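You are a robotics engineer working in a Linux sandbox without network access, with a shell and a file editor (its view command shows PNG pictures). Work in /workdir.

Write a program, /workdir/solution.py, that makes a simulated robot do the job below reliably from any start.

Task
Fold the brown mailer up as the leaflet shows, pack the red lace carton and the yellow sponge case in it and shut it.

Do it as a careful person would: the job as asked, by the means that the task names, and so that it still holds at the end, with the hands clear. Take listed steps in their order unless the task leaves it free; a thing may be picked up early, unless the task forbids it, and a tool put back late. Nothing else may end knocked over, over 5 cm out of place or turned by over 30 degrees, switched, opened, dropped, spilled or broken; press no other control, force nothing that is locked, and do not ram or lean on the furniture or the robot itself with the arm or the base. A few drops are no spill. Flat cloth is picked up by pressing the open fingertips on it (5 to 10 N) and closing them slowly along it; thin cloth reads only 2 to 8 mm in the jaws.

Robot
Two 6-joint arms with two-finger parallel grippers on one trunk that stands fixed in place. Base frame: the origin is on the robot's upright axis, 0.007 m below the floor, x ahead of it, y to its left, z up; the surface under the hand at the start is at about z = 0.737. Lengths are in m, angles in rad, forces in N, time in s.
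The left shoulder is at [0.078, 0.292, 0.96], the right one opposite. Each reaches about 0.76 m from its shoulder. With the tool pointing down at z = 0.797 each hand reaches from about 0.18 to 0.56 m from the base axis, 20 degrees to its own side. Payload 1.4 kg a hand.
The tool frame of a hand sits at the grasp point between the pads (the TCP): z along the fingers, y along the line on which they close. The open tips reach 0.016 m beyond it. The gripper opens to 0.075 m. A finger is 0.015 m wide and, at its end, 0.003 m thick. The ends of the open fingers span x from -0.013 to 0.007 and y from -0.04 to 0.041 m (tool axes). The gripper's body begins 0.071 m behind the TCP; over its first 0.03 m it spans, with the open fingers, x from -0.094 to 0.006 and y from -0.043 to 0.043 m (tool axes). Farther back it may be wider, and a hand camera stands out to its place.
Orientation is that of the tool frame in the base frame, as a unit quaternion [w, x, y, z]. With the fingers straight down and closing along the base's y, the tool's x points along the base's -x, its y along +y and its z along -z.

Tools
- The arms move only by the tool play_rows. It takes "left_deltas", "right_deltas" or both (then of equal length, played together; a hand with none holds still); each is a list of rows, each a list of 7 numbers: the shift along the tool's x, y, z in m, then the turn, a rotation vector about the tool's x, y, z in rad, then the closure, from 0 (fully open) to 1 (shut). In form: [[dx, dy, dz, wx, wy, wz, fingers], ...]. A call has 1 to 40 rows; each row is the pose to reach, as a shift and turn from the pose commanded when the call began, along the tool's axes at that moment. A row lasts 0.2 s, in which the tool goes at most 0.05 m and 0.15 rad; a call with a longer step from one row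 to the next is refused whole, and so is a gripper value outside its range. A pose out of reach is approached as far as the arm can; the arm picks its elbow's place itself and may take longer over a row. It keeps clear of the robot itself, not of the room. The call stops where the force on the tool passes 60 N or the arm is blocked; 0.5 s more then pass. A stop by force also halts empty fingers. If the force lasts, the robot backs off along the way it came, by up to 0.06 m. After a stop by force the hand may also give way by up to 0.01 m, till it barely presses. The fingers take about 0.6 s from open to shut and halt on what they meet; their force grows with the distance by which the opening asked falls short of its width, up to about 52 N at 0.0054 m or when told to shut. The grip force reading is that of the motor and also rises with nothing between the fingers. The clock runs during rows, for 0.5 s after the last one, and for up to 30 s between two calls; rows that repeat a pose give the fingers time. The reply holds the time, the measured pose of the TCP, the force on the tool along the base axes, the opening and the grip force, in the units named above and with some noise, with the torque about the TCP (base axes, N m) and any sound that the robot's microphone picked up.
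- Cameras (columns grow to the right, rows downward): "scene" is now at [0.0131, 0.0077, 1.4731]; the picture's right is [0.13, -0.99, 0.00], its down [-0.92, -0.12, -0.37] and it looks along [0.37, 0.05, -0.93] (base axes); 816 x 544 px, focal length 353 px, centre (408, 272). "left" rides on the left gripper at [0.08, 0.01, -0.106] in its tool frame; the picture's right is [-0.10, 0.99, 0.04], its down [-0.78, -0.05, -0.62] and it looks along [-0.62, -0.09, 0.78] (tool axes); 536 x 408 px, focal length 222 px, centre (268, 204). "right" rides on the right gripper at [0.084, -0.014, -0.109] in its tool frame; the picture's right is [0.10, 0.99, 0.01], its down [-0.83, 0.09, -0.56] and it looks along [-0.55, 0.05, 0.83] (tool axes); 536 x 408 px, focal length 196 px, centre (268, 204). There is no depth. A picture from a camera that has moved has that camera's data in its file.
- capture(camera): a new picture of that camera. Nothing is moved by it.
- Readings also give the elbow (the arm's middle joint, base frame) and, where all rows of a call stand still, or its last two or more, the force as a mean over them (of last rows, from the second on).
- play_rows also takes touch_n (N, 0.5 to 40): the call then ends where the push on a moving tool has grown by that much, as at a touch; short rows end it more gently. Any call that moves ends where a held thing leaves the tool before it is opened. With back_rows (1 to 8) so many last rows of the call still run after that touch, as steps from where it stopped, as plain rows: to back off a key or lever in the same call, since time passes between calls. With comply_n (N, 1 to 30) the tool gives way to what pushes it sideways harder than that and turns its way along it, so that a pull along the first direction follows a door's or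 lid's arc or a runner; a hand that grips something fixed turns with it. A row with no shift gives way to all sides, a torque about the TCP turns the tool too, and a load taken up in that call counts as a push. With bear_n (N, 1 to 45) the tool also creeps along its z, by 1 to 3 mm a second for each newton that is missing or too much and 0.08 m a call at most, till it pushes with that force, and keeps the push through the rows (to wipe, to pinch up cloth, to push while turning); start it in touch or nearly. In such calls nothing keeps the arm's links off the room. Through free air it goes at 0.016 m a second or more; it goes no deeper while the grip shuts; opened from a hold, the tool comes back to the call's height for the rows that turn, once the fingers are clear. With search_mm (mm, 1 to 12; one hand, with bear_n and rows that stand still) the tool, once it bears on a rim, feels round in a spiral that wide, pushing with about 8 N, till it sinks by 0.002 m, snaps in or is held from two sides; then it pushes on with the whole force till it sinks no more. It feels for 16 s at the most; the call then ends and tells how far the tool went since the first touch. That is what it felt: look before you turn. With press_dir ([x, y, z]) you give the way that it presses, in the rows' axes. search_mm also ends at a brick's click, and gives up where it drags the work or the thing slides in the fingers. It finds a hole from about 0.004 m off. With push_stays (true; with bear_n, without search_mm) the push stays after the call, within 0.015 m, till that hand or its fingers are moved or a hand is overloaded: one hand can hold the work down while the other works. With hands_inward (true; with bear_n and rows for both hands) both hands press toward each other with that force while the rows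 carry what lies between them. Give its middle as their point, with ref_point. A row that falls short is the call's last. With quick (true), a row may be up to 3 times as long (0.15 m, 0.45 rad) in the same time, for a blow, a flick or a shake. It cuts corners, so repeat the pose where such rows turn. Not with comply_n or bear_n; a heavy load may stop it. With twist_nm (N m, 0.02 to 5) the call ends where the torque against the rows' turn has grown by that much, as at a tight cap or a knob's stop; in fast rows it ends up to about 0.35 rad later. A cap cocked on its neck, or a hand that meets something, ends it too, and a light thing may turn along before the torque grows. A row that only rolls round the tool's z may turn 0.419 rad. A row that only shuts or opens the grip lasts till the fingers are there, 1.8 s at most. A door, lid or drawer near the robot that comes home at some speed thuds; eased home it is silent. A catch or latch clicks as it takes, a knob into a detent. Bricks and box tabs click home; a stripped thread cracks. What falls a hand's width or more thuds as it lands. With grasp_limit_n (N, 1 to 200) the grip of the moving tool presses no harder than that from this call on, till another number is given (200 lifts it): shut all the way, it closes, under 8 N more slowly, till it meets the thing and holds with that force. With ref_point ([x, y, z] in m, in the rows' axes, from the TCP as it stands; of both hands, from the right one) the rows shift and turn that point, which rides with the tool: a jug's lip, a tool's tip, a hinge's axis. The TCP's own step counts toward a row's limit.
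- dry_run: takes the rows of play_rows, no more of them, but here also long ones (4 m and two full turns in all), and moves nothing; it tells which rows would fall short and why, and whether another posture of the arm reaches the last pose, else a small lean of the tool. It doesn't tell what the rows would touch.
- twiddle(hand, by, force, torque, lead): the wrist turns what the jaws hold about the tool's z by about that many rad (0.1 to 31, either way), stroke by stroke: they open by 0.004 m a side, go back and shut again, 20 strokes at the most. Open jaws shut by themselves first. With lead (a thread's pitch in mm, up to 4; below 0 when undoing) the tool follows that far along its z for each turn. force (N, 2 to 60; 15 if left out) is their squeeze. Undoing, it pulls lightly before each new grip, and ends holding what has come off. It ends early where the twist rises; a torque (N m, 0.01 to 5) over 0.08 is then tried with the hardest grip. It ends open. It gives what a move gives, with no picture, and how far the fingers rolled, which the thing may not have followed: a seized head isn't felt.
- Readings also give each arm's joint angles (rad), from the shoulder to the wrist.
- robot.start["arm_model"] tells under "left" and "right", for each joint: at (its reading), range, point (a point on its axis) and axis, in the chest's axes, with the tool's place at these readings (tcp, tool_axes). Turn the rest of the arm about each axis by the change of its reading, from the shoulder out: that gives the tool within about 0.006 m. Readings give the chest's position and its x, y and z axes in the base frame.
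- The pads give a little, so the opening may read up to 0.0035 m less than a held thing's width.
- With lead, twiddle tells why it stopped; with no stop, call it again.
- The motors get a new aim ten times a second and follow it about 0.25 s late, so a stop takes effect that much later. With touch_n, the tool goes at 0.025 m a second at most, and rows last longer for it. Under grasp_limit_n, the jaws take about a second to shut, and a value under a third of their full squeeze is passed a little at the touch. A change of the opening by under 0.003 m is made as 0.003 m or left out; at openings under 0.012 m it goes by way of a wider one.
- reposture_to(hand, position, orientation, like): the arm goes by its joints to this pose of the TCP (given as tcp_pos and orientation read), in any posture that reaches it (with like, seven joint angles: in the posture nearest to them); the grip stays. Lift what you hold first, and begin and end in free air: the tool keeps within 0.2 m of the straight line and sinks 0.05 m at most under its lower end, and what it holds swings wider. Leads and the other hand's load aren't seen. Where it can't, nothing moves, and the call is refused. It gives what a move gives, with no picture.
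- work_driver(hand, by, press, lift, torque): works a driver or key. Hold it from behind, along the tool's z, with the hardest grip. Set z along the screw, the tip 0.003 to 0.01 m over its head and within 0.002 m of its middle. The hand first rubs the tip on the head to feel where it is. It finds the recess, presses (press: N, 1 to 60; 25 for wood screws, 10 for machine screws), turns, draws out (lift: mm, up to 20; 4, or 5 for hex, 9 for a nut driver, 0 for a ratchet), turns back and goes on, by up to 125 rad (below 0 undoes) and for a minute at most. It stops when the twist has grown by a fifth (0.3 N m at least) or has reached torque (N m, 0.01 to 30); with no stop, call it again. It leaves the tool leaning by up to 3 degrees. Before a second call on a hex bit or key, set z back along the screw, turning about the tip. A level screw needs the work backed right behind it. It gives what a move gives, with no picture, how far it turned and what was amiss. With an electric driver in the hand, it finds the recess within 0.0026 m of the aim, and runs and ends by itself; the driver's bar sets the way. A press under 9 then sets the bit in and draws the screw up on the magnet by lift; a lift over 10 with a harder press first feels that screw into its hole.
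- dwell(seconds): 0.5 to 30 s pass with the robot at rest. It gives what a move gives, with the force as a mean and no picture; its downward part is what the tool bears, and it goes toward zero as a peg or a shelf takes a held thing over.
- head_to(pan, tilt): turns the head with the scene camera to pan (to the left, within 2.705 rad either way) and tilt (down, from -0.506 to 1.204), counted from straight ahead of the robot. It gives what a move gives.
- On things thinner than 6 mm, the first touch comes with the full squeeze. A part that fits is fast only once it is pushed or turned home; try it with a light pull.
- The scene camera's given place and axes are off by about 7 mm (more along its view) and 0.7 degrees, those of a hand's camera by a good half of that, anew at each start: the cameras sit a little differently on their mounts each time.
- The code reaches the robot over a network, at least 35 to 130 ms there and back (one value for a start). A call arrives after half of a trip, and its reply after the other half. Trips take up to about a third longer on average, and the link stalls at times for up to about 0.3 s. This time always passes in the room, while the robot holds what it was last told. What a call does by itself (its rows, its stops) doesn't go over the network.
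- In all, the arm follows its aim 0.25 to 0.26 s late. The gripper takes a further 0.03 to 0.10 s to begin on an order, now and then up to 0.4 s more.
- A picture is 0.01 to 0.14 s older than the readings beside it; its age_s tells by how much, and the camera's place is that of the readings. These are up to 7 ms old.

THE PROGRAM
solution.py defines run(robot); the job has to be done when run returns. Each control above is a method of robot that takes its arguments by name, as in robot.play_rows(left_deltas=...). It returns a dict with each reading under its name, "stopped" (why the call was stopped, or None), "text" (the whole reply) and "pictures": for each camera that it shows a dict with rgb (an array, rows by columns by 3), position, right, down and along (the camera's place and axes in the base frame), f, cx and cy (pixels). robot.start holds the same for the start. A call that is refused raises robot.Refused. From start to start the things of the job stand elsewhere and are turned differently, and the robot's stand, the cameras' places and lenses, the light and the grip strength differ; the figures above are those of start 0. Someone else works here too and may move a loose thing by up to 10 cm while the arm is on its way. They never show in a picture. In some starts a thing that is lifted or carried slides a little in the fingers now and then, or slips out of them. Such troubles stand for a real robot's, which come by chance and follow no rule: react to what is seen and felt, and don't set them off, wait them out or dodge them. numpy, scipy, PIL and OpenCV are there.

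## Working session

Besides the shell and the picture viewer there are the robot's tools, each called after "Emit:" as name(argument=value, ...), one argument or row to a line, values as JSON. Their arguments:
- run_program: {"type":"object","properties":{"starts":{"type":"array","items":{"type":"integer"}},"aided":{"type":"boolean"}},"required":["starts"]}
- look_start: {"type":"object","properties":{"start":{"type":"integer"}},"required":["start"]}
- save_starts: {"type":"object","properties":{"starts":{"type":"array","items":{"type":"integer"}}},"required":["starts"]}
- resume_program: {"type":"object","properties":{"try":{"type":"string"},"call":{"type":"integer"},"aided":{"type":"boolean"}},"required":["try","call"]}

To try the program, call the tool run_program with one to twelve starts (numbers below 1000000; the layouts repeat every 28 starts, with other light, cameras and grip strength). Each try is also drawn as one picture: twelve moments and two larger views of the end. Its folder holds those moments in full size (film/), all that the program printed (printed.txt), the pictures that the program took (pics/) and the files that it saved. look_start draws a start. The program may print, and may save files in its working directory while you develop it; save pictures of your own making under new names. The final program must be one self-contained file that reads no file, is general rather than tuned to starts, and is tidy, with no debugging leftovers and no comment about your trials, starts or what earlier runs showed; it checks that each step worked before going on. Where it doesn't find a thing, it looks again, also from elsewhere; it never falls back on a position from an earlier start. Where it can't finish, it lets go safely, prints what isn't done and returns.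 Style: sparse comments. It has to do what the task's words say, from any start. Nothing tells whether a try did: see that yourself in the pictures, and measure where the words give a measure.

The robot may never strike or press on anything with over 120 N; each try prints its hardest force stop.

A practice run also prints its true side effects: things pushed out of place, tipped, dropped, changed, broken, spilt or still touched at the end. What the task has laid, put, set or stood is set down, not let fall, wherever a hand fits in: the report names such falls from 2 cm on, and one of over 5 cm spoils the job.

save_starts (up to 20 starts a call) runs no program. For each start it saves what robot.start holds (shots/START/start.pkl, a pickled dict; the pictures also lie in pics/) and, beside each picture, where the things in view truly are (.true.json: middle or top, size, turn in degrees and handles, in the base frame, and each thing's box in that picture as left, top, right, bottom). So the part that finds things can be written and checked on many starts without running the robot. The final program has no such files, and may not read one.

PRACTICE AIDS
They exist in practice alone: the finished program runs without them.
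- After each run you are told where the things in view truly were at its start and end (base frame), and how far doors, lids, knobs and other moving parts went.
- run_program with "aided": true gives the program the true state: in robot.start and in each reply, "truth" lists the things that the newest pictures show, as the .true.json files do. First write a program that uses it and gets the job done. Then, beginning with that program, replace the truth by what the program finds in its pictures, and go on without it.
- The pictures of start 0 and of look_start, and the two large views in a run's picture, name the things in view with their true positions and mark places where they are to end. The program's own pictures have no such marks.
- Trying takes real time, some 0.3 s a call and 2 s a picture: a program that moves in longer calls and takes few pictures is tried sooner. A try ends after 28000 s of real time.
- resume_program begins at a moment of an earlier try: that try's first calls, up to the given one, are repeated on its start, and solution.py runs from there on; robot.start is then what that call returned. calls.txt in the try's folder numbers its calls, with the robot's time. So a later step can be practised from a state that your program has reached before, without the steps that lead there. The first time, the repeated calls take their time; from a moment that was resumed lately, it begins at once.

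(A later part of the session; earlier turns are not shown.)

View /workdir/runs/135_start292/film.png

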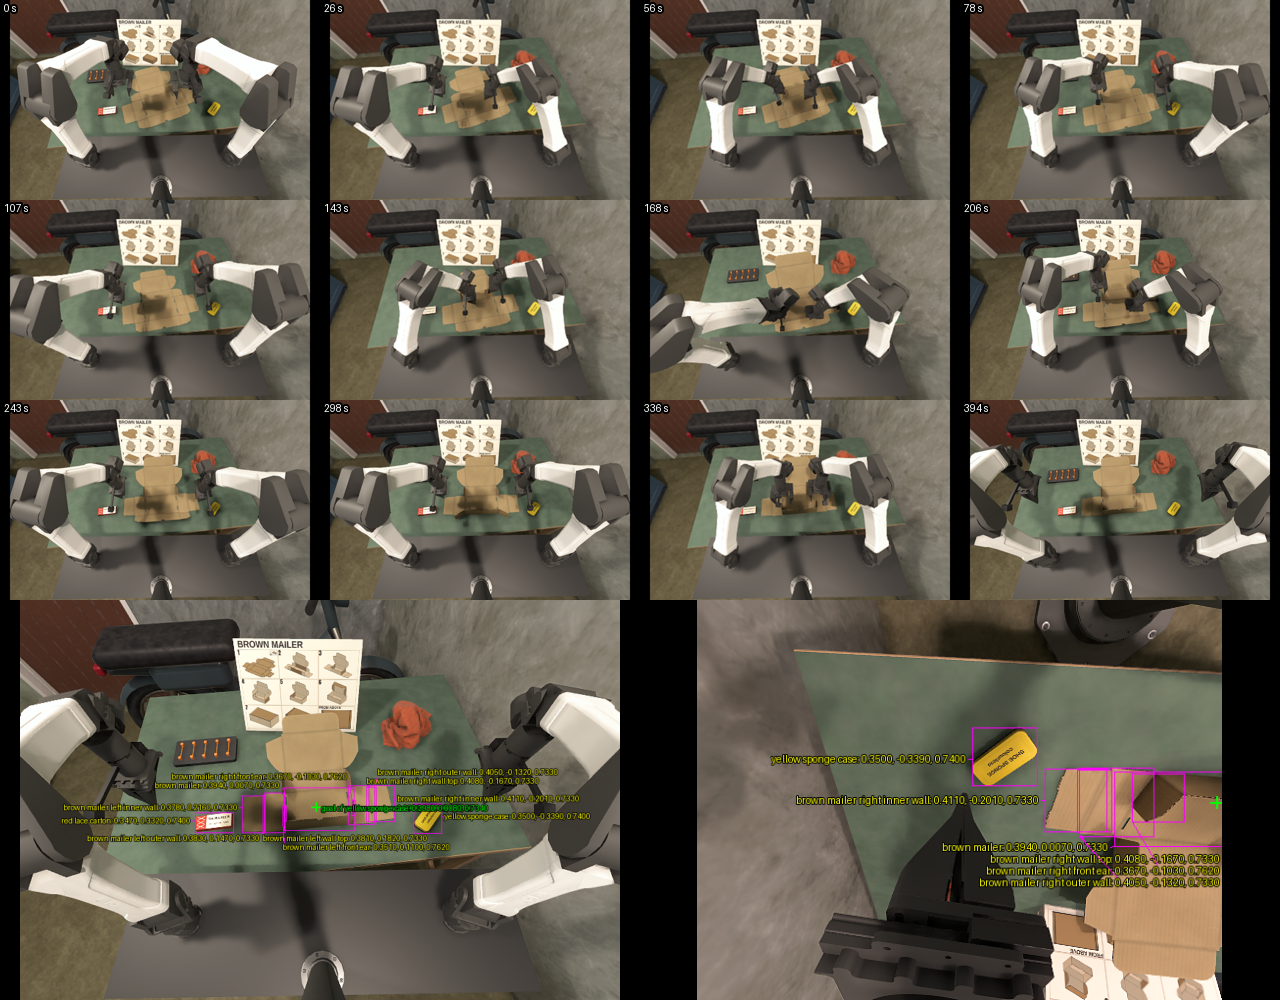

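View /workdir/runs/135_start298/film.png

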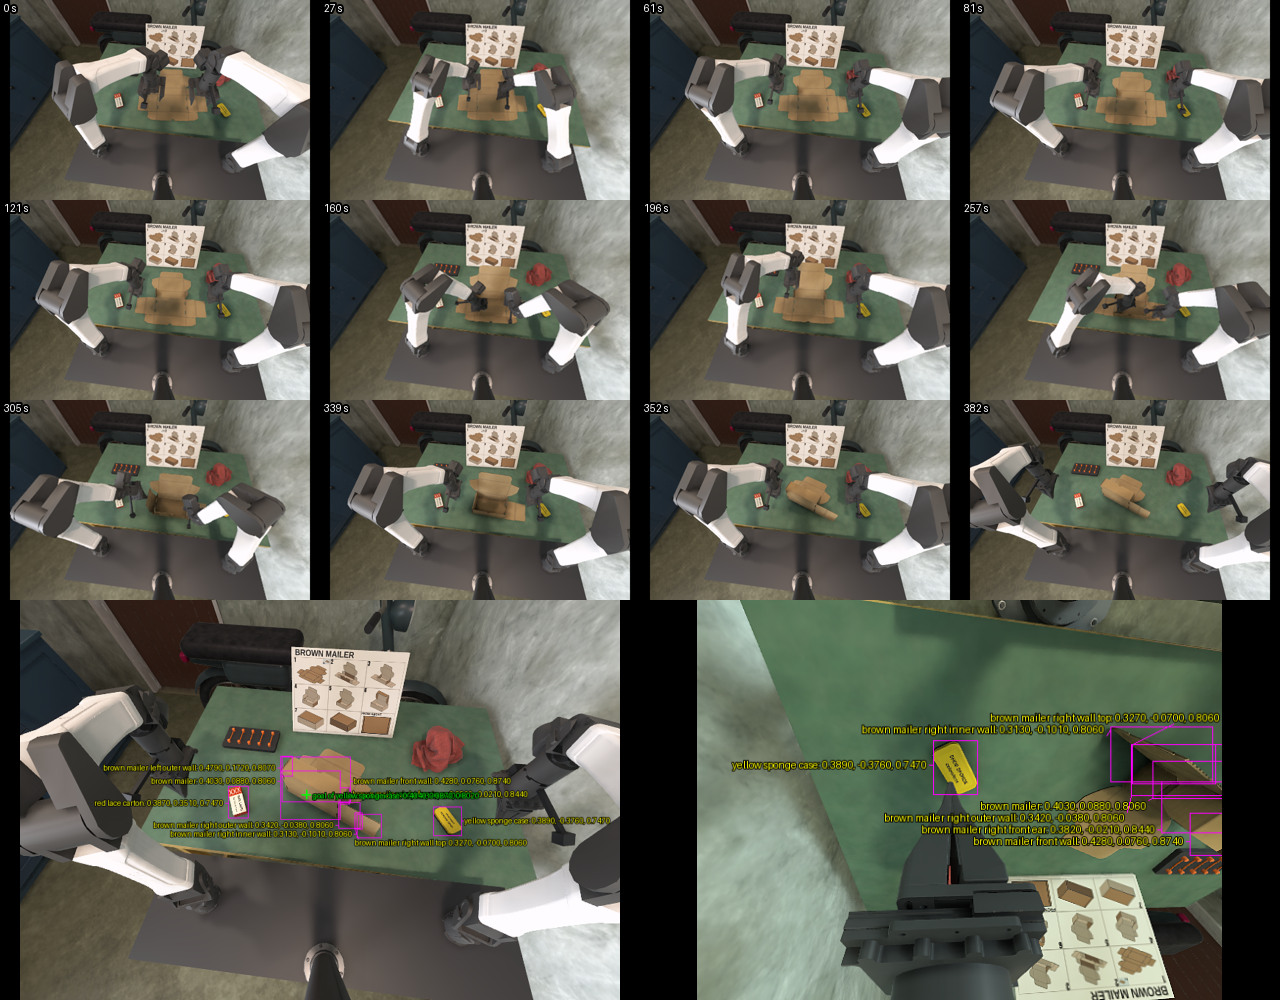

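```bash
cd /workdir && sed -n 60,268p solution.py
```

```text
    return pose((x, y, z), rot([0, 0, np.radians(yaw)]))


def nudged(T, twist):
    """T shifted and turned about its own origin, along the outer axes."""
    return pose(T[:3, 3] + twist[:3], rot(twist[3:]) @ T[:3, :3])


def between(A, B):
    return np.r_[B[:3, 3] - A[:3, 3], rotvec(B[:3, :3] @ A[:3, :3].T)]


# ---------------------------------------------------------------- the arms

WRIST_TO_TCP = np.array([44.0, 0, 166.2])
TIP = pose((0, 0, 16.0))
PALM = (6, 0, -82)
FINGER = np.array([(7, 36, 17), (7, 42, 17), (-13, 36, 17), (-55, 36, -71), (10, 36, -71), (10, 64, -71)])
JOINT_STIFFNESS = 1000 * np.array([270, 400, 400, 25, 18, 14])
JOINT_RANGE = np.array([[-2.583, 3.019], [-1.536, 2.059], [0.45, 3.054],
                        [-1.536, 1.536], [0.035, 3.107], [-2.059, 2.059]])


def joints_for(hand, T):
    """Joint angles for a TCP pose, with the arm stretched where it is too far."""
    s, R = SIDE[hand], T[:3, :3]
    w = T[:3, 3] - R @ WRIST_TO_TCP - [60, -300 * s, 960]
    azimuth = np.arctan2(w[1], w[0])
    A = rot([0, 0, -azimuth]) @ R
    swing, pitch = -np.arcsin(A[1, 2]), np.arctan2(A[0, 2], A[2, 2]) % (2 * np.pi)
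    B = rot([-swing, 0, 0]) @ rot([0, -pitch, 0]) @ A
    r = np.hypot(w[0], w[1]) - 20 - 74.1 * np.sin(pitch)
    z = w[2] - 74.1 * np.cos(pitch)
    upper, fore = 264.0, np.hypot(60, 245)
    c = (r * r + z * z - upper ** 2 - fore ** 2) / (2 * upper * fore)
    bend = np.arccos(np.clip(c, -1, 1))
    shoulder = np.arctan2(r, z) - np.arctan2(fore * np.sin(bend), upper + fore * np.cos(bend))
    elbow = bend + np.arctan2(60, 245)
    return np.array([s * azimuth, shoulder, elbow, pitch - shoulder - elbow,
                     np.pi / 2 + s * swing, s * np.arctan2(B[1, 0], B[0, 0])])


def joint_margin(q):
    return min((q - JOINT_RANGE[:, 0]).min(), (JOINT_RANGE[:, 1] - q).min())


def chain(hand, q):
    """The TCP pose, and a point on and the direction of each joint's axis."""
    s = SIDE[hand]
    R = rot([0, 0, s * q[0]])
    points = [np.array([60, -300.0 * s, 960])]
    axes = [np.array([0, 0, 1.0 * s])] + [R[:, 1]] * 3
    points.append(points[0] + 20 * R[:, 0])
    for angle, link in zip(q[1:4], ([0, 0, 264], [-60, 0, 245], [0, 0, 74.1])):
        R = R @ rot([0, angle, 0])
        points.append(points[-1] + R @ link)
    axes.append(s * R[:, 0])
    R = R @ rot([s * (q[4] - np.pi / 2), 0, 0]) @ rot([0, 0, s * q[5]])
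    axes.append(s * R[:, 2])
    return pose(points[-1] + R @ WRIST_TO_TCP, R), np.array(points + points[-1:]), np.array(axes)


def within_reach(hand, T):
    """The TCP pose itself or, near a joint's limit, one that leans a little about the fingertips."""
    q = joints_for(hand, T)
    if joint_margin(q) > 0.04:
        return T
    bounds = JOINT_RANGE.T + [[0.04], [-0.04]]
    fit = least_squares(lambda q: between(chain(hand, q)[0] @ TIP, T @ TIP) * [1, 1, 1, 20, 20, 20],
                        np.clip(q, *bounds), bounds=bounds)
    if np.linalg.norm(fit.fun) > 6:
        raise Failed(f"a pose is out of the {hand} arm's reach")
    return chain(hand, fit.x)[0]


def error_basis(hand, q):
    """Columns: what one standard deviation of each flaw of the arm does to the TCP."""
    T, points, axes = chain(hand, q)
    tcp, along = T[:3, 3], T[:3, 2]

    def turns(a, p):
        return np.hstack([np.cross(a, tcp - p), a])

    def shifts(a):
        return np.hstack([a, 0 * a])

    centres = np.array([points[0], points[1:3].mean(0), points[2:4].mean(0), points[4],
                        points[4] + 10 * along, points[4] + 80 * along])
    weights = np.outer([0, 1.3, 0.85, 0.46, 0.35, 0.75], [0, 0, -9.81e-3])
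    load = np.array([np.cross(centres[j:] - points[j], weights[j:]).sum(0) @ axes[j]
                     for j in range(6)])
    J = turns(axes, points)
    travel = q - [0.5, 0.6, 1.6, 0.8, 1.57, 0]
    return np.vstack([J * np.c_[[0.01, 0.01, 0.012, 0.03, 0.025, 0.03]],
                      (J * np.c_[load * [0, 0.0005, 0.002, 0.01, 0.03, 0]])[1:5],
                      J * np.c_[0.004 * travel],
                      0.01 * turns(np.eye(3)[:2], points[0]),
                      5 * shifts(np.eye(3)),
                      1.5 * shifts(unit(np.diff(points[1:5], axis=0)))]).T


ARM_FLAWS = 24


def give(hand, tip, force, contact=(0, 0, 0)):
    """The twist by which a command has to lie beyond the fingertips for the hand to push with a force."""
    _, points, axes = chain(hand, joints_for(hand, within_reach(hand, tip @ inv(TIP))))
    torques = np.cross(axes, apply(tip, contact) - points) @ force
    return torques / JOINT_STIFFNESS @ np.hstack([np.cross(axes, tip[:3, 3] - points), axes])


# ---------------------------------------------------------------- the mailer

HALF_THICKNESS = 1.5


def mirrored(half):
    return half + [(-x, y) for x, y in reversed(half)]


def make_panels():
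    """name: (parent, point on the crease, crease axis, outline in the flat blank)."""
    panels = {
        "floor": (None, (0, 0), (1, 0), mirrored([(108.3, 66.5), (108.3, -66.5)])),
        "front": ("floor", (0, -66.5), (-1, 0),
                  mirrored([(105, -66.5), (105, -129.5), (10, -129.5), (5, -121)])),
        "back": ("floor", (0, 66.5), (1, 0), mirrored([(105, 129.5), (105, 66.5)])),
        "lid": ("back", (0, 129.5), (1, 0), mirrored([(97, 259.2), (97, 129.5)])),
        "tuck": ("lid", (0, 259.2), (1, 0), mirrored([(75, 316), (87, 311), (92.5, 298), (93.2, 259.2)])),
    }
    ear = [(105, 127.2), (143, 124.3), (168, 111.3), (168, 74), (164, 70), (105, 70)]
    wing = [(97, 251.8), (151.9, 232.6), (151.8, 186.5), (143, 170), (134, 156), (125, 145.5),
            (116, 137.5), (107, 132.5), (97, 131.5)]
    for hand, s in SIDE.items():
        for name, parent, x, outline in (
                ("front ear", "front", 105, [(x, -y) for x, y in reversed(ear)]),
                ("back ear", "back", 105, ear),
                ("wing", "lid", 97, wing),
                ("outer", "floor", 108.3, [(108.3, 68), (171.3, 68), (171.3, -68), (108.3, -68)]),
                ("top", hand + " outer", 171.3, [(171.3, 63.5), (178.1, 63.5), (178.1, -63.5), (171.3, -63.5)]),
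                ("inner", hand + " top", 178.1, [(178.1, 63.5), (240, 60.5), (240, 48), (243, 46), (243, 24),
                                                 (240, 22), (240, -22), (243, -24), (243, -46), (240, -48),
                                                 (240, -60.5), (178.1, -63.5)])):
            panels[f"{hand} {name}"] = (parent, (s * x, 0), (0, -s), [(s * x, y) for x, y in outline][::s])
    return {name: (parent, np.array([*point, HALF_THICKNESS]), np.array([*axis, 0.0]),
                   np.array([(x, y, HALF_THICKNESS) for x, y in outline]))
            for name, (parent, point, axis, outline) in panels.items()}


PANELS = make_panels()
NAMES = list(PANELS)
CREASES = NAMES[1:]


def panel_poses(folds):
    poses = {None: np.eye(4)}
    for name, (parent, point, axis, _) in PANELS.items():
        R = rot(axis * np.radians(folds.get(name, 0)))
        poses[name] = poses[parent] @ pose(point - R @ point, R)
    return np.array([poses[name] for name in NAMES])


def panel_pose(name, folds):
    return panel_poses(folds)[NAMES.index(name)]


def make_edge_samples(spacing=5):
    panel, points, tangents = [], [], []
    for i, name in enumerate(NAMES):
        outline = PANELS[name][3]
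        for a, b in zip(outline, np.roll(outline, -1, 0)):
            length = np.linalg.norm(b - a)
            if length > 8:
                for u in np.linspace(3, length - 3, int(length / spacing)):
                    panel.append(i)
                    points.append(a + u * unit(b - a))
                    tangents.append(unit(b - a))
    return np.array(panel), np.array(points), np.array(tangents)


def hangs_on(name, crease):
    return name is not None and (name == crease or hangs_on(PANELS[name][0], crease))


EDGE_PANEL, EDGE_POINT, EDGE_TANGENT = make_edge_samples()
CARRIES = np.array([[hangs_on(name, crease) for crease in CREASES] for name in NAMES])


def in_polygon(outline, xy):
    a, b = outline[None, :, :2], np.roll(outline, -1, 0)[None, :, :2]
    x, y = xy[:, None, 0], xy[:, None, 1]
    spans = (a[..., 1] > y) != (b[..., 1] > y)
    at = a[..., 0] + (y - a[..., 1]) * (b[..., 0] - a[..., 0]) / (b[..., 1] - a[..., 1] + 1e-12)
    return (spans & (x < at)).sum(1) % 2 == 1


def first_hit(poses, eye, points):
    """Distance along each ray from the eye through a point to the nearest panel, and that panel."""
    depth, which = np.full(len(points), np.inf), np.full(len(points), -1)
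    rays = unit(points - eye)
    for i, (name, T) in enumerate(zip(NAMES, poses)):
        origin, d = apply(inv(T), eye), rays @ T[:3, :3]
        t = (HALF_THICKNESS - origin[2]) / (d[:, 2] + 1e-12)
        hit = (t > 0) & (t < depth) & in_polygon(PANELS[name][3], origin + t[:, None] * d)
        depth[hit], which[hit] = t[hit], i
    return depth, which


# ---------------------------------------------------------------- seeing
```

```bash
cd /workdir && sed -n 580,1130p solution.py
```

```text
# ---------------------------------------------------------------- moving

UPRIGHT = np.array([[0, -1, 0], [-1, 0, 0], [0, 0, -1.0]])
AHEAD = planar(0, 0, 0, -90)


def aim(spin=0, to_x=0, to_y=0):
    """Fingers down and camera at the front, spun about Z, then pointed toward X and Y (degrees)."""
    return rot(np.radians([to_y, -to_x, 0])) @ rot([0, 0, np.radians(spin)]) @ UPRIGHT


def sided(hand, T):
    return T if hand == "right" else np.diag([-1, 1, 1, 1]) @ T @ np.diag([1, -1, 1, 1])


def lean(degrees):
    """Leans a hand outward, about Y."""
    return rot([0, np.radians(degrees), 0])


def polar(radius, angle, behind=0):
    """A point in the XZ plane, that far behind a panel that stands at the angle."""
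    return np.array([radius * cosd(angle) + behind * sind(angle), 0, radius * sind(angle) - behind * cosd(angle)])


def touching(point, normal, R):
    """Where the shut fingertips have to be to touch a face at a point."""
    x, y, _ = R.T
    return point + 3.5 * x + (7.5 * abs(x @ normal) + 3 * abs(y @ normal)) * normal


def shifted(waypoint, by):
    return np.add(waypoint[0], by), *waypoint[1:]


def tcp_reading(reply, hand):
    w, x, y, z = reply[hand + "_orientation"]
    return pose(1000 * np.array(reply[hand + "_tcp_pos"]), Rotation.from_quat([x, y, z, w]).as_matrix())


class Arms:
    """Moves the true fingertips along waypoints: (position, orientation, opening)."""

    def __init__(self, robot, world):
        self.robot, self.world, self.reply = robot, world, robot.start
        self.command = {h: tcp_reading(robot.start, h) for h in HANDS}
        self.opening = {h: min(1000 * robot.start[h + "_width"], MAX_OPENING) for h in HANDS}
        self.heard, self.slipped = "", False

    def target(self, hand):
        return self.world.true_tcp(hand, self.command[hand]) @ TIP

    def tip(self, hand):
        return self.world.true_tcp(hand, tcp_reading(self.reply, hand)) @ TIP

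    def width(self, hand):
        return 1000 * self.reply[hand + "_width"]

    def force(self, hand):
        return np.array(self.reply.get(hand + "_mean force", self.reply[hand + "_contact_force"]))

    def move(self, frame, paths, speed=150, settle=0, **options):
        """Both hands pass their n-th waypoints together; speed is in mm/s."""
        tracks = {h: [(self.target(h), self.opening[h])] for h in paths}
        for i in range(max(map(len, paths.values()))):
            legs, count = {}, 1
            for h, path in paths.items():
                p, R, opening = path[min(i, len(path) - 1)]
                T, was = tracks[h][-1]
                twist = between(T, frame @ pose(p, R))
                legs[h] = T, twist, was, opening
                count = max(count, np.linalg.norm(twist[:3]) / (0.2 * speed),
                            np.linalg.norm(twist[3:]) / 0.13, abs(opening - was) / 25)
            count = int(np.ceil(count - 0.02))
            for h, (T, twist, was, opening) in legs.items():
                tracks[h] += [(nudged(T, twist * k / count), was + (opening - was) * k / count)
                              for k in range(1, count + 1)]
        rows = {h: [(self.world.command_for(h, T @ inv(TIP)), opening)
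                    for T, opening in track[1:] + track[-1:] * settle] for h, track in tracks.items()}
        while any(rows.values()):
            rows = self.play(rows, options)

    def play(self, rows, options):
        """Plays as many rows as fit in a call and gives back those that are left."""
        deltas = {}
        for h, track in rows.items():
            steps = [(inv(self.command[h]) @ T, opening) for T, opening in track[:40]]
            deltas[h + "_deltas"] = [np.r_[D[:3, 3] / 1000, rotvec(D[:3, :3]),
                                           np.clip(1 - opening / MAX_OPENING, 0, 1)].tolist()
                                     for D, opening in steps]
        self.reply = self.robot.play_rows(**deltas, **options)
        for h, track in rows.items():
            self.command[h], self.opening[h] = track[:40][-1]
        self.heard += "".join(re.findall(r"heard:.*", self.reply["text"]))
        stop = self.reply["stopped"]
        if not stop and "out of reach" not in self.reply["text"]:
            return {h: track[40:] for h, track in rows.items()}
        count = max(map(len, rows.values()))
        rows = {h: rows.get(h) or [(self.command[h], self.opening[h])] * count for h in HANDS}
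        self.command = {h: tcp_reading(self.reply, h) for h in HANDS}
        if "left the tool" not in str(stop):
            raise Failed("a move fell short: " + str(stop or "out of reach"))
        self.slipped = True
        done = min(int(re.search(r"row (\d+)", stop)[1]), count) - 1
        return {h: [(nudged(self.command[h], between(self.command[h], track[done][0]) / 2), track[done][1])]
                + track[done:] for h, track in rows.items()}


# ---------------------------------------------------------------- the job

REST = (215, -10, 110), aim(0, 0, 15)
HIGH = (190, 20, 205), aim(90, -50), 0
SIDE_VIEW = (170, -80, 180), aim(90, -40), MAX_OPENING
FRONT_RIM = (68, -67, 49), aim(90, -48)
PACKING_SLANT = 30
FEW_EDGES = 24
SQUEEZE = {"carton": 0.5, "case": 1.7}
BACK = 91
TILT = panel_pose("right outer", {"right outer": -7})


def ear_distance(hand, box):
    return np.linalg.norm(apply(box, (170 * SIDE[hand], 90, 0))[:2] - (60, -300 * SIDE[hand]))


def ear_slant(hand, box):
    """How far a hand has to point ahead to work on its back ear."""
    return np.interp(ear_distance(hand, box), (200, 380, 430, 520), (-20, 11, 14, 30))


def astride(lid, tuck, gap=0, radius=41, ahead=0):
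    """The waypoint with one fingertip on the tuck and the other on the lid, or that far off it."""
    to_y = np.clip(lid - 28, ahead, 41)
    R = rot([np.radians(to_y), 0, 0]) @ aim(90, -30)
    opening = min((radius * sind(tuck) + HALF_THICKNESS * (1 - cosd(tuck)) + gap) / cosd(lid - to_y), MAX_OPENING)
    point = apply(panel_pose("tuck", {"back": BACK, "lid": lid, "tuck": tuck}), (-68, 259.2 + radius, 0))
    return point - opening / 2 * R[:, 1] - 4 * R[:, 0], R, opening


def best_grasp(hand, place, box):
    """The slant and fingertip pose with which an arm best reaches an item, clear of the stand and the mailer."""
    def merit(option):
        slant, T = option
        margin = min(joint_margin(joints_for(hand, pose((0, 0, z)) @ T @ inv(TIP))) for z in (0, 85))
        bulk = apply(T, [(84, 0, -125), (-70, 0, -100)])
        room = bulk[:, 0].min() - 205
        if abs((inv(box) @ T)[0, 3]) > 110:
            room = min(room, abs(apply(inv(box), bulk)[:, 0]).min() - 175)
        spin = (SIDE[hand] * np.degrees(np.arctan2(T[0, 1], -T[1, 1])) + 300) % 360 - 120
        return min(margin, room / 150 + 0.15, 0.15) - abs(spin - 45) / 5000 - abs(slant - PACKING_SLANT) / 600

    return max(((slant, place @ planar(0, 0, 8, turn) @ pose(R=aim(0, 0, slant)))
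                for turn in (0, 180) for slant in (PACKING_SLANT, 45, 10, -10, -30)), key=merit)


class Job:
    def __init__(self, robot):
        self.robot = robot
        self.world = World(robot.start)
        self.arms = Arms(robot, self.world)
        self.lead = self.holder = self.trouble = None
        self.failures, self.lost, self.tuck = 0, False, 52

    @property
    def near(self):
        """The hand on whose side the mailer lies."""
        return "left" if apply(self.world.box, (0, 100, 0))[1] > 0 else "right"

    def view(self, camera):
        reply = self.robot.capture(camera=camera)
        return View(camera, reply["pictures"][camera])

    def go(self, hands, path, speed=150, settle=0, **options):
        self.go_both({h: path for h in ([hands] if hands in HANDS else hands)}, speed, settle, **options)

    def go_both(self, paths, speed=150, settle=0, **options):
        """Waypoints are written for the right hand and may end in a force to push with."""
        box, tracks = self.world.box, {}
        for hand, path in paths.items():
            for p, R, opening, *push in path:
                T = box @ sided(hand, pose(p, R))
                if push:
                    force = box[:3, :3] @ (push[0] * np.array([SIDE[hand], 1, 1]))
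                    T = nudged(T, give(hand, T, force, *push[1:]))
                tracks.setdefault(hand, []).append((T[:3, 3], T[:3, :3], opening))
        self.arms.move(np.eye(4), tracks, speed, settle, **options)

    def tip(self, hand):
        return sided(hand, inv(self.world.box) @ self.arms.tip(hand))

    def target(self, hand):
        return sided(hand, inv(self.world.box) @ self.arms.target(hand))

    def park(self, *hands):
        self.arms.move(AHEAD, {h: [((SIDE[h] * 400, 300, 930), aim(), 0)] for h in hands}, 220)

    def straight(self, hand, p, R):
        """The waypoint that stays where it would be if the mailer lay straight."""
        turn = rot([0, 0, SIDE[hand] * np.radians(-90 - self.world.x[self.world.PLACE][3])])
        return turn @ p, turn @ R

    def leave(self, *hands):
        def way_out(hand):
            T = self.tip(hand)
            (x, y, z), R, opening = T[:3, 3], T[:3, :3], self.arms.opening[hand]
            aside = [((REST[0][0], y, z), R, opening)] if z > 115 and x < 190 else []
            rest = self.straight(hand, *REST)
            return [((x, y, max(z, 100)), R, opening), *aside, (*rest, opening), (*rest, 0)]

        self.go_both({h: way_out(h) for h in hands})

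    def survey(self, expected=(), others=(), camera="scene", reach=120):
        """Finds the mailer again; folds that were worked on are as expected or like one of the others."""
        world, view = self.world, self.view(camera)
        guesses, changes = [dict(expected, **folds) for folds in [{}, *others]], {(0, 0, 0, 0)}
        world.loosen(5, 2)
        if camera == "scene":
            for folds in (expected, world.likeliest(view, guesses)):
                change = world.search(view, reach, reach // 4, folds)[1]
                changes.add(tuple(change * (abs(change) > [8, 8, 1, 4]).any()))
        fits = [(FEW_EDGES, world.x, world.P)]
        for change in changes:
            world.x, world.P = map(np.copy, fits[0][1:])
            world.x[world.PLACE] += change
            for name, angle in world.likeliest(view, guesses).items():
                world.expect(name, angle, 6)
            fits.append((world.observe(view), world.x, world.P))
        count, world.x, world.P = max(fits, key=lambda fit: fit[0])
        self.lost = count == FEW_EDGES
        if self.lost:
            raise Failed("the mailer is not seen where it should be")
        return world.folds

    def measure(self, crease, expected, camera="scene", top=110):
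        angles = sorted(range(0, top + 1, 10), key=lambda a: abs(a - expected))
        return self.survey({crease: expected}, [{crease: a} for a in angles], camera)[crease]

    def find_blank(self):
        world = self.world
        self.park(*HANDS)
        for pan, tilt in ((None, None), (0, 1.1), (0.5, 1.1), (-0.5, 1.1)):
            if tilt:
                self.robot.head_to(pan=pan, tilt=tilt)
            view = self.view("scene")
            fit, change = world.search(view, 240, 72)
            if fit > 0.55:
                world.learn_hues(view, change)
                world.reset(world.PLACE, world.x[world.PLACE] + change, [30, 30, 8, 5])
                if world.observe(view) > 120:
                    world.see_table(view)
                    return
        raise Failed("the flat mailer is not in view")

    def calibrate(self):
        """Pictures of the blank from several postures tell where the hands truly are."""
        world = self.world
        frame = planar(*world.x[world.PLACE][:3], -90)
        stations = [(130, -30, 170, 0, 0, 10), (150, 0, 70, 0, 0, 0), (130, 0, 70, -75, -25, 0),
                    (130, 130, 80, 0, 0, 35), (150, 20, 90, 45, -35, 0)]
        for dx, dy, dz, spin, to_x, to_y in stations:
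            self.arms.move(frame, {h: [((s * dx, dy, dz), aim(s * spin, s * to_x, to_y), 0)]
                                   for h, s in SIDE.items()}, 200, settle=2)
            for h in HANDS:
                view = self.view(h)
                if h not in world.hues:
                    world.learn_hues(view, world.search(view, 60, 9)[1])
                world.observe(view)
        self.leave(*HANDS)
        self.lead = min(HANDS, key=lambda h: ear_distance(h, world.box))

    def press(self, hand, xy, R, height=100, force=(0, 0, -25)):
        self.go(hand, [((*xy, height), R, 0), ((*xy, 12), R, 0)])
        self.go(hand, [((*xy, -4), R, 0), ((*xy, 0), R, 0, force)], 40)

    def pry(self, hand, push):
        """Lifts a flat back ear by the friction of one pad on its edge, until its crease takes a set."""
        R = lean(5) @ aim(0, 0, ear_slant(hand, self.world.box))
        to_centre = MAX_OPENING / 2 * R[:, 1]

        def pad(radius, angle, z, force=(0, 0, 0)):
            return polar(radius, angle) + (105, 92, z) + to_centre, R, MAX_OPENING, force

        self.go(hand, [pad(70, 0, 90), pad(70, 0, 12)])
        self.go(hand, [pad(70, 0, -3), pad(70, 0, -3, (0, 0, -10))], 40)
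        table = (self.tip(hand)[:3, 3] - to_centre)[2]
        self.go(hand, [pad(70, 0, table, (0, 0, -4)), pad(60, 0, table, (-push, 0, -6))], 50)
        self.go(hand, [pad(60, 0, table, (-push, 0, 2))], 6)
        self.go(hand, [pad(60, a, table, polar(-push, a)) for a in np.linspace(5, 52, 9)], 20, 8)
        self.go(hand, [pad(62, 40, table), pad(80, 35, 0), pad(80, 35, 30)], 60)

    def fold_back_ear(self, hand):
        ear, slant = hand + " back ear", ear_slant(hand, self.world.box)
        angle = self.measure(ear, self.world.folds[ear])
        p, R = self.straight(OTHER[hand], (30, 30, 0), aim(0, -20, 10))
        self.press(OTHER[hand], p[:2], R)
        for push in (9, 12, 15):
            if angle < 12:
                self.pry(hand, push)
                self.go(hand, [((205, 60, 60), aim(20 + min(slant, 0), 0, slant + 15), MAX_OPENING)])
                angle = self.measure(ear, 20, hand, 60)
        if angle < 12:
            raise Failed(f"the {ear} does not come off the table")
        self.crease(hand, planar(105, 88, 0, 0), aim(min(slant, 0), 0, slant), (30, 25), 0, 25)
        self.leave(*HANDS)
        if self.measure(ear, 87) < 70:
            raise Failed(f"the {ear} does not stand")

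    def pinch_back_ear(self, hand, wall, to_y):
        """Gives the hand's waypoint as a function of the back wall's angle and the mailer's tipping."""
        grip = inv(panel_pose("back", {"back": wall}))[:3, :3] @ aim(0, 0, to_y)

        def holding(angle, tipping=np.eye(4), opening=0, above=0):
            T = tipping @ panel_pose("back", {"back": angle}) @ pose((105, 102, 36), grip) @ pose((0, 0, -above))
            return T[:3, 3], T[:3, :3], opening

        p, R, _ = holding(wall, above=45)
        self.go(hand, [(p + (0, -15, 25), aim(0, 0, to_y + 8), 40), (p, R, 40), holding(wall, opening=40)], 120)
        self.go(hand, [holding(wall)], settle=2)
        self.check_grip(hand, "back ear")
        return holding

    def check_grip(self, hand, part):
        if self.arms.width(hand) < 0.9:
            raise Failed(f"the {hand} hand does not hold the {part}")

    def square_up(self):
        """Carries the mailer by a standing ear to where both hands work best."""
        world = self.world
        self.park(*HANDS)
        self.survey()
        goal = world.free_place(self.view("scene"), np.array([385, 0, 0, -90]))
        self.leave(*HANDS)
        for _ in range(3):
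            start, wall = world.x[world.PLACE].copy(), world.folds["back"]
            way = (goal - start) * (1, 1, 0, 1)
            if (abs(way) < [8, 20, 1, 3]).all():
                return
            slant = max(ear_slant(self.lead, planar(*place)) for place in (start, goal))
            holding = self.pinch_back_ear(self.lead, wall, slant + 5 - wall / 5)
            shifts = [inv(world.box) @ planar(*start + share * way + (0, 0, 2, 0)) for share in np.linspace(0, 1, 6)]
            self.go(self.lead, [holding(wall, shift) for shift in shifts], 50, 2)
            world.x[world.PLACE] += way
            self.go(self.lead, [holding(wall), holding(wall, opening=40), holding(wall, opening=40, above=55)], 70)
            self.leave(self.lead)
            self.survey()

    def start_walls(self):
        """Tips the floor up from the held front wall, then lowers it from the back wall."""
        def tipped(angle):
            return panel_pose("front", {"front": -angle})

        def slant_and_top(wall):
            to_y = np.interp(self.world.box[0, 3] - 0.7 * wall * (self.world.box[0, 3] > 370),
                             (315, 340, 385, 420), (-12, 0, 3, 12))
            return to_y, min(wall + 53 - max(to_y, 0), 88)

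        hand, wall = self.near, self.measure("back", self.world.folds["back"], top=60)
        R = aim(90, -25)
        self.press(OTHER[hand], (70, -82), R)
        to_y, top = slant_and_top(wall)
        holding = self.pinch_back_ear(hand, wall, to_y)
        self.go(hand, [holding(wall, tipped(a)) for a in np.linspace(9, 54, 6)], 70, 25)
        self.check_grip(hand, "back ear")
        self.go(OTHER[hand], [((70, -82, 35), R, 0)])
        self.go(hand, [holding(top + (wall - top) * a / 54, tipped(a)) for a in np.linspace(45, 0, 6)], 70)
        self.press(OTHER[hand], (80, -40), R, 35)
        self.world.expect("front", 26, 6)
        for left in range(5, -1, -1):
            rest = 0.57 * (top - 14)
            self.go(hand, [holding((top + rest) / 2), holding(rest), holding(rest, opening=40),
                           holding(rest, opening=40, above=55)], 70)
            wall = self.measure("back", rest, top=60)
            if wall > 45 or top > 84 or not left:
                break
            to_y, top = slant_and_top(wall)
            holding = self.raise_back(hand, wall, top, to_y)
        self.leave(*HANDS)
        if wall < 28:
            raise Failed("the back wall took no set")

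    def crease(self, hand, hinge, grip, tilts, push, dwell):
        """Gets under a pried panel and bends it over."""
        def finger(point, angle, push=0):
            R = hinge[:3, :3] @ lean(np.interp(angle, (20, 70), tilts)) @ grip
            return apply(hinge, point), R, 0, hinge[:3, :3] @ polar(0, angle, -push * min(angle / 60, 1))

        angles = np.linspace(75, 148, 6)
        self.go(hand, [finger((78, 0, 60), 0), finger((75, 0, 5), 0)], 100)
        self.go(hand, [finger(polar(63, a) - (3, 0, 15), a, push * (a > 20)) for a in (18.5, 30, 45, 60, 75)], 40)
        self.go(hand, [finger(polar(48, a, 2), a, push) for a in angles], 40, dwell)
        self.go(hand, [finger(polar(48, a, 2), a) for a in angles[-2::-1]] + [finger((40, 0, 90), 50)], 100)

    def fold_front(self):
        if self.failures and self.measure("front", 26, top=90) < 12:
            self.start_walls()
        self.square_up()
        hand = OTHER[self.near]
        self.go(hand, [((120, -110, 90), aim(90, -20, 0), 0), ((80, -130, 70), aim(90, -20, 0), 0)])
        self.press(OTHER[hand], (20, 28), aim(15, -10, 13), force=(0, -7, -33))
        self.crease(hand, planar(60, -66.5, 0, -90), aim(180, 0, -20), (5, 30), 5.5, 75)
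        self.leave(hand)
        self.leave(OTHER[hand])
        if self.measure("front", 87, top=90) < 65:
            raise Failed("the front wall does not stand")

    def turn_front_ears(self):
        def holding(angle, opening=0, above=0):
            T = panel_pose("right front ear", {"front": 87, "right front ear": angle})
            T = T @ pose((140, -103 - above, 1.5), rot([np.pi / 2, 0, 0]) @ aim(-90, -8))
            return T[:3, 3], T[:3, :3], opening

        start = {h: max(self.world.folds[h + " front ear"], 10) for h in HANDS}
        self.go_both({h: [holding(a, 60, 70), holding(a, 60)] for h, a in start.items()}, 120)
        self.go_both({h: [holding(a)] for h, a in start.items()}, settle=2)
        for hand in HANDS:
            self.check_grip(hand, "front ear")
        for hand in HANDS:
            self.go(hand, [holding(a) for a in np.linspace(start[hand], 149, 11)[1:]], 60, 20)
            self.go(hand, [holding(a) for a in (125, 100, 74)], 100)
        self.go(HANDS, [holding(90), holding(86, 40), holding(85, 40, 70)], 100)
        self.leave(*HANDS)
        ears = [h + " front ear" for h in HANDS]
        folds = self.survey(dict.fromkeys(ears, 85), [{ear: a} for a in (50, 25, 0) for ear in ears])
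        if min(folds[ear] for ear in ears) < 55:
            raise Failed("the front ears did not stay turned in")

    def raise_back(self, hand, wall, top, to_y):
        holding = self.pinch_back_ear(hand, wall, to_y)
        self.go(hand, [holding(a) for a in np.linspace(wall, top, 6)[1:]], 70, 15)
        return holding

    def roll_side(self, hand, holding):
        """The other hand holds the mailer; it tilts it to let a finger under a flap that lies flat."""
        def fingers(point, tilt, opening=0, to_y=30):
            R = lean(tilt) @ aim(0, 0, to_y)
            return point + (0, 8, 0) - opening / 2 * R[:, 1], R, opening

        def rising(angle, out=0):
            return fingers(polar(130, angle) + (101 + out, 0, np.interp(angle, (15, 55), (-17, -11))),
                           35, 0, np.interp(angle, (15, 50), (10, 30)))

        def over(angle, outer=90, gap=2):
            tilt = np.interp(angle, (180, 210, 240, 270), (30, 25, 15, 0))
            point = polar(63, outer) + polar(6.8, (outer + angle) / 2) + polar(45, angle, gap) + (108.3, 0, 1.5)
            return fingers(point, tilt, MAX_OPENING if angle < 170 or outer < 90 else (110 - point[0]) / cosd(tilt))

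        holder, folds = OTHER[hand], self.world.folds
        outer, bend = min(folds[hand + " outer"], 89), folds[hand + " top"] + folds[hand + " inner"]
        if outer + bend < 30:
            self.gather_ears(hand)
            p, R, _ = rising(15, 28)
            self.go(holder, [holding(TILT)], 50)
            self.go(hand, [(p + (0, 0, 70), R, 0), (p, R, 0), rising(15)], 120)
            path, bend = [rising(a) for a in (25, 40, 55, 70)], 0
        else:
            p, R, opening = over(outer + bend, outer, 15)
            self.go(hand, [(p + (0, 0, 50), R, opening), (p, R, opening)], 120)
            path = [over(a + bend, a) for a in np.linspace(outer, 89, 4)]
        self.go(holder, [holding(np.eye(4)), (*holding(np.eye(4)), (0, 0, -12))], 50)
        self.go(hand, path, 60)
        self.go(hand, [over(a) for a in (90, 110, 135, 160, 180, 195, 210, 225) if a >= 90 + bend] + [over(240)], 40)
        if not self.click_tabs(hand):
            raise Failed(f"the {hand} side's tabs did not click")
        for name in ("front ear", "back ear", "outer", "top", "inner"):
            self.world.expect(f"{hand} {name}", 90, 1)
        for name in ("front", "back"):
            self.world.expect(name, 89, 2)

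    def gather_ears(self, hand):
        """Ears that stand out would jam the rising wall."""
        p, R = np.array([94, -1, 28]), aim(0, 0, 20)
        above = p + (0, -15, 65), R, MAX_OPENING
        self.go(hand, [above, (p, R, MAX_OPENING), (p, R, 6)], 120, 2)
        self.go(hand, [(p, R, 60), above], 120)

    def see_side(self, hand):
        names = [f"{hand} {name}" for name in ("outer", "top", "inner")]
        guesses = [dict(zip(names, (outer, bend, bend))) for bend in (0, 15, 30, 45, 60, 80) for outer in range(0, 91, 15)]
        self.survey(guesses[0], guesses[1:])

    def squeeze_side(self, hand):
        """Brings the inner wall up to the ears; the roll of the jaws lifts its tabs over the floor."""
        R = aim(0, 0, 30)
        for low in (20, 15, 12, 12):
            self.go(hand, [((97, 10, low), lean(-3) @ R, 26), ((104, 10, low + 3), R, 12)], 10)
            self.go(hand, [((105, 10, low + 3), R, 0)], settle=2)
            if self.arms.width(hand) < 12:
                return self.arms.width(hand) > 5.5
        return False

    def click_tabs(self, hand):
        """The palm bears on the ridge while the jaws lightly keep the tabs over their slots."""
        def bearing(opening, push):
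            return (105, 29, 26), aim(0, 0, 51), opening, (0, 0, -push), PALM

        self.arms.heard = ""
        if not self.squeeze_side(hand):
            return False
        self.go(hand, [((105, 10, 25), aim(0, 0, 30), 13), ((105, 29, 32), aim(0, 0, 51), 13)], 40)
        push = 20
        for newtons in (29, 33, 37, 38, 38, 38):
            for _ in range(4):
                self.go(hand, [bearing(17, 0)], 30, 1)
                self.go(hand, [bearing(0, 0)], 30, 3, grasp_limit_n=12)
                if self.arms.reply[hand + "_gripper_force"] < 20:
                    break
            for opening in (0, 0, 0, 12.5):
                self.go(hand, [bearing(opening, push)], 30, 3)
                push += np.clip(0.6 * (newtons - self.arms.force(hand)[2]), -10, 8)
            if "click" in self.arms.heard:
                break
        for _ in range(2):
            self.go(hand, [bearing(16, push)], 30, 3, grasp_limit_n=200)
            push += np.clip(36 - self.arms.force(hand)[2], -10, 12)
        self.go(hand, [((105, 29, 32), aim(0, 0, 51), 22), ((105, 8, 25), aim(0, 0, 30), 22)], 40)
        return "click" in self.arms.heard

    def first_side(self):
        holder = self.holder = self.holder or self.near
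        self.see_side(OTHER[holder])
        holding = self.raise_back(holder, self.measure("back", self.world.folds["back"], top=60), 88, 3)
        top = 88 + np.clip(87 - self.measure("back", 85), -8, 8)
        self.go(holder, [holding(top)], 50)
        self.roll_side(OTHER[holder], lambda tilt: holding(top, tilt))
        self.go(holder, [holding(top), holding(top), holding(top, opening=40)], 50)
        self.leave(*HANDS)

    def second_side(self):
        hand, holder = self.holder, OTHER[self.holder]
        self.see_side(hand)
        p, R = (105, 8, 25), aim(0, 0, 30)
        self.go(holder, [((105, -5, 100), R, 36), (p, R, 36), (p, R, 0)], 120, 2)
        self.check_grip(holder, "side wall")
        self.roll_side(hand, lambda tilt: (apply(tilt, p), tilt[:3, :3] @ R, 0))
        self.go(holder, [(p, R, 0), (p, R, 0), (p, R, 24)], 50)
        self.leave(*HANDS)

    def find_item(self, item):
        table = pose((400, 0, self.world.box[2, 3]))
        for spot in ((320, 205, 960), (470, 330, 930), (250, 330, 950)):
            self.arms.move(AHEAD, {h: [(np.multiply(spot, (s, 1, 1)), aim(0, 0, 15), 0)] for h, s in SIDE.items()}, 220)
            for camera in ("scene", *HANDS):
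                place = self.world.find_item(self.view(camera), item, table, 560)
                if place is not None:
                    return place
        raise Failed(f"the {item} is nowhere in view")

    def is_packed(self, item, place):
        corners = [(x * ITEMS[item][0] / 2, y * ITEMS[item][1] / 2, 0) for x in (-1, 1) for y in (-1, 1)]
        return (abs(apply(inv(self.world.box) @ place, corners) - (0, 10, 0))[:, :2] < (88, 72)).all()
```

```bash
cd /workdir && ls runs/135_start292 runs/135_start292/pics | tr '\n' ' '; echo; sed -n '100,170p' runs/135_start292/calls.txt | cut -c1-260; ls dev src; cat dev/build.sh
```

```text
runs/135_start292: calls.txt film film.png pics printed.txt solution.py  runs/135_start292/pics: 000_left.json 000_left.png 000_right.json 000_right.png 000_scene.json 000_scene.png 002_scene.json 002_scene.png 004_left.json 004_left.png 005_right.json 005_right.png 008_left.json 008_left.png 009_right.json 009_right.png 011_left.json 011_left.png 012_right.json 012_right.png 015_left.json 015_left.png 016_right.json 016_right.png 018_left.json 018_left.png 019_right.json 019_right.png 022_scene.json 022_scene.png 035_left.json 035_left.png 044_scene.json 044_scene.png 046_scene.json 046_scene.png 047_scene.json 047_scene.png 056_scene.json 056_scene.png 064_scene.json 064_scene.png 072_scene.json 072_scene.png 073_scene.json 073_scene.png 085_right.json 085_right.png 093_scene.json 093_scene.png 094_scene.json 094_scene.png 108_scene.json 108_scene.png 114_scene.json 114_scene.png 120_scene.json 120_scene.png 123_scene.json 123_scene.png 124_scene.json 124_scene.png 132_scene.json 132_scene.png 139_scene.json 139_scene.png 146_scene.json 146_scene.png 160_scene.json 160_scene.png 
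100 214.2 s capture
101 217.2 s play_rows
102 219.6 s play_rows
103 221.4 s play_rows
104 223.7 s play_rows
105 226.7 s play_rows
106 229.8 s play_rows
107 229.9 s capture
108 232.9 s play_rows
109 234.9 s play_rows
110 237.2 s play_rows
111 239.4 s play_rows
112 242.5 s play_rows
113 242.6 s capture
114 245.7 s play_rows
115 247.5 s play_rows
116 249.8 s play_rows
117 252.4 s play_rows
118 255.5 s play_rows
119 255.6 s capture
120 259.6 s play_rows
121 262.2 s play_rows
122 264.8 s play_rows
123 266.4 s play_rows
124 269.9 s play_rows
125 278.6 s play_rows
126 287.3 s play_rows
127 289.1 s play_rows
128 291.3 s play_rows
129 295.0 s play_rows
130 298.3 s play_rows
131 298.4 s capture
132 302.6 s play_rows
133 305.0 s play_rows
134 313.6 s play_rows
135 316.7 s play_rows
136 325.4 s play_rows
137 328.4 s play_rows
138 329.9 s play_rows
139 331.0 s play_rows
140 333.3 s play_rows
141 335.6 s play_rows
142 338.8 s play_rows
143 341.9 s play_rows
144 345.6 s play_rows
145 347.5 s play_rows
146 348.3 s play_rows
147 349.9 s play_rows
148 351.6 s play_rows
149 355.2 s play_rows
150 358.5 s play_rows
151 362.1 s play_rows
152 364.4 s play_rows
153 365.2 s play_rows
154 366.8 s play_rows
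155 368.5 s play_rows
156 372.1 s play_rows
157 375.4 s play_rows
158 379.1 s play_rows
159 381.3 s play_rows
160 382.2 s play_rows
161 383.8 s play_rows
162 385.4 s play_rows
163 389.1 s play_rows
164 392.4 s play_rows
165 394.2 s play_rows
dev:
ajar.py
backs.py
base0.py
both.sh
build.sh
call
cl.py
e1.py
e2.py
ears.py
ed.py
ends.py
fake.py
final.sh
fit0.py
fit_004_start1.pkl
fit_004_start13.pkl
fit_005_start13.pkl
fit_005_start21.pkl
geo.py
grips.py
grips2.py
grips3.py
grips4.py
gx.sh
items.py
kin0.py
kin1.py
l2
layouts.py
lg
lidbias.py
log
mos.py
palm.py
picks.py
pv.py
reach.py
refit.py
res.sh
rp.py
scan2.py
scan3.py
show.py
side.py
sum
t1.py
t2.py
t3.py
tk
tk.py
tops.py
util.py
x.py
x_c.py
x_dry.py
x_e.py
x_g.py
x_res.py
x_tmp.py
x_tuck.py

src:
a_geom.py
b_model.py
c_world.py
d_motion.py
e_job.py
f_fold.py
g_pack.py
h_close.py
i_run.py
j_main.txt
z_dev.py
#!/bin/bash
# usage: build.sh exp.py
cd /workdir && cat src/a_geom.py src/b_model.py src/c_world.py src/d_motion.py src/e_job.py src/[f-y]_*.py src/z_dev.py dev/$1 > solution.py && python3 -m py_compile solution.py
```

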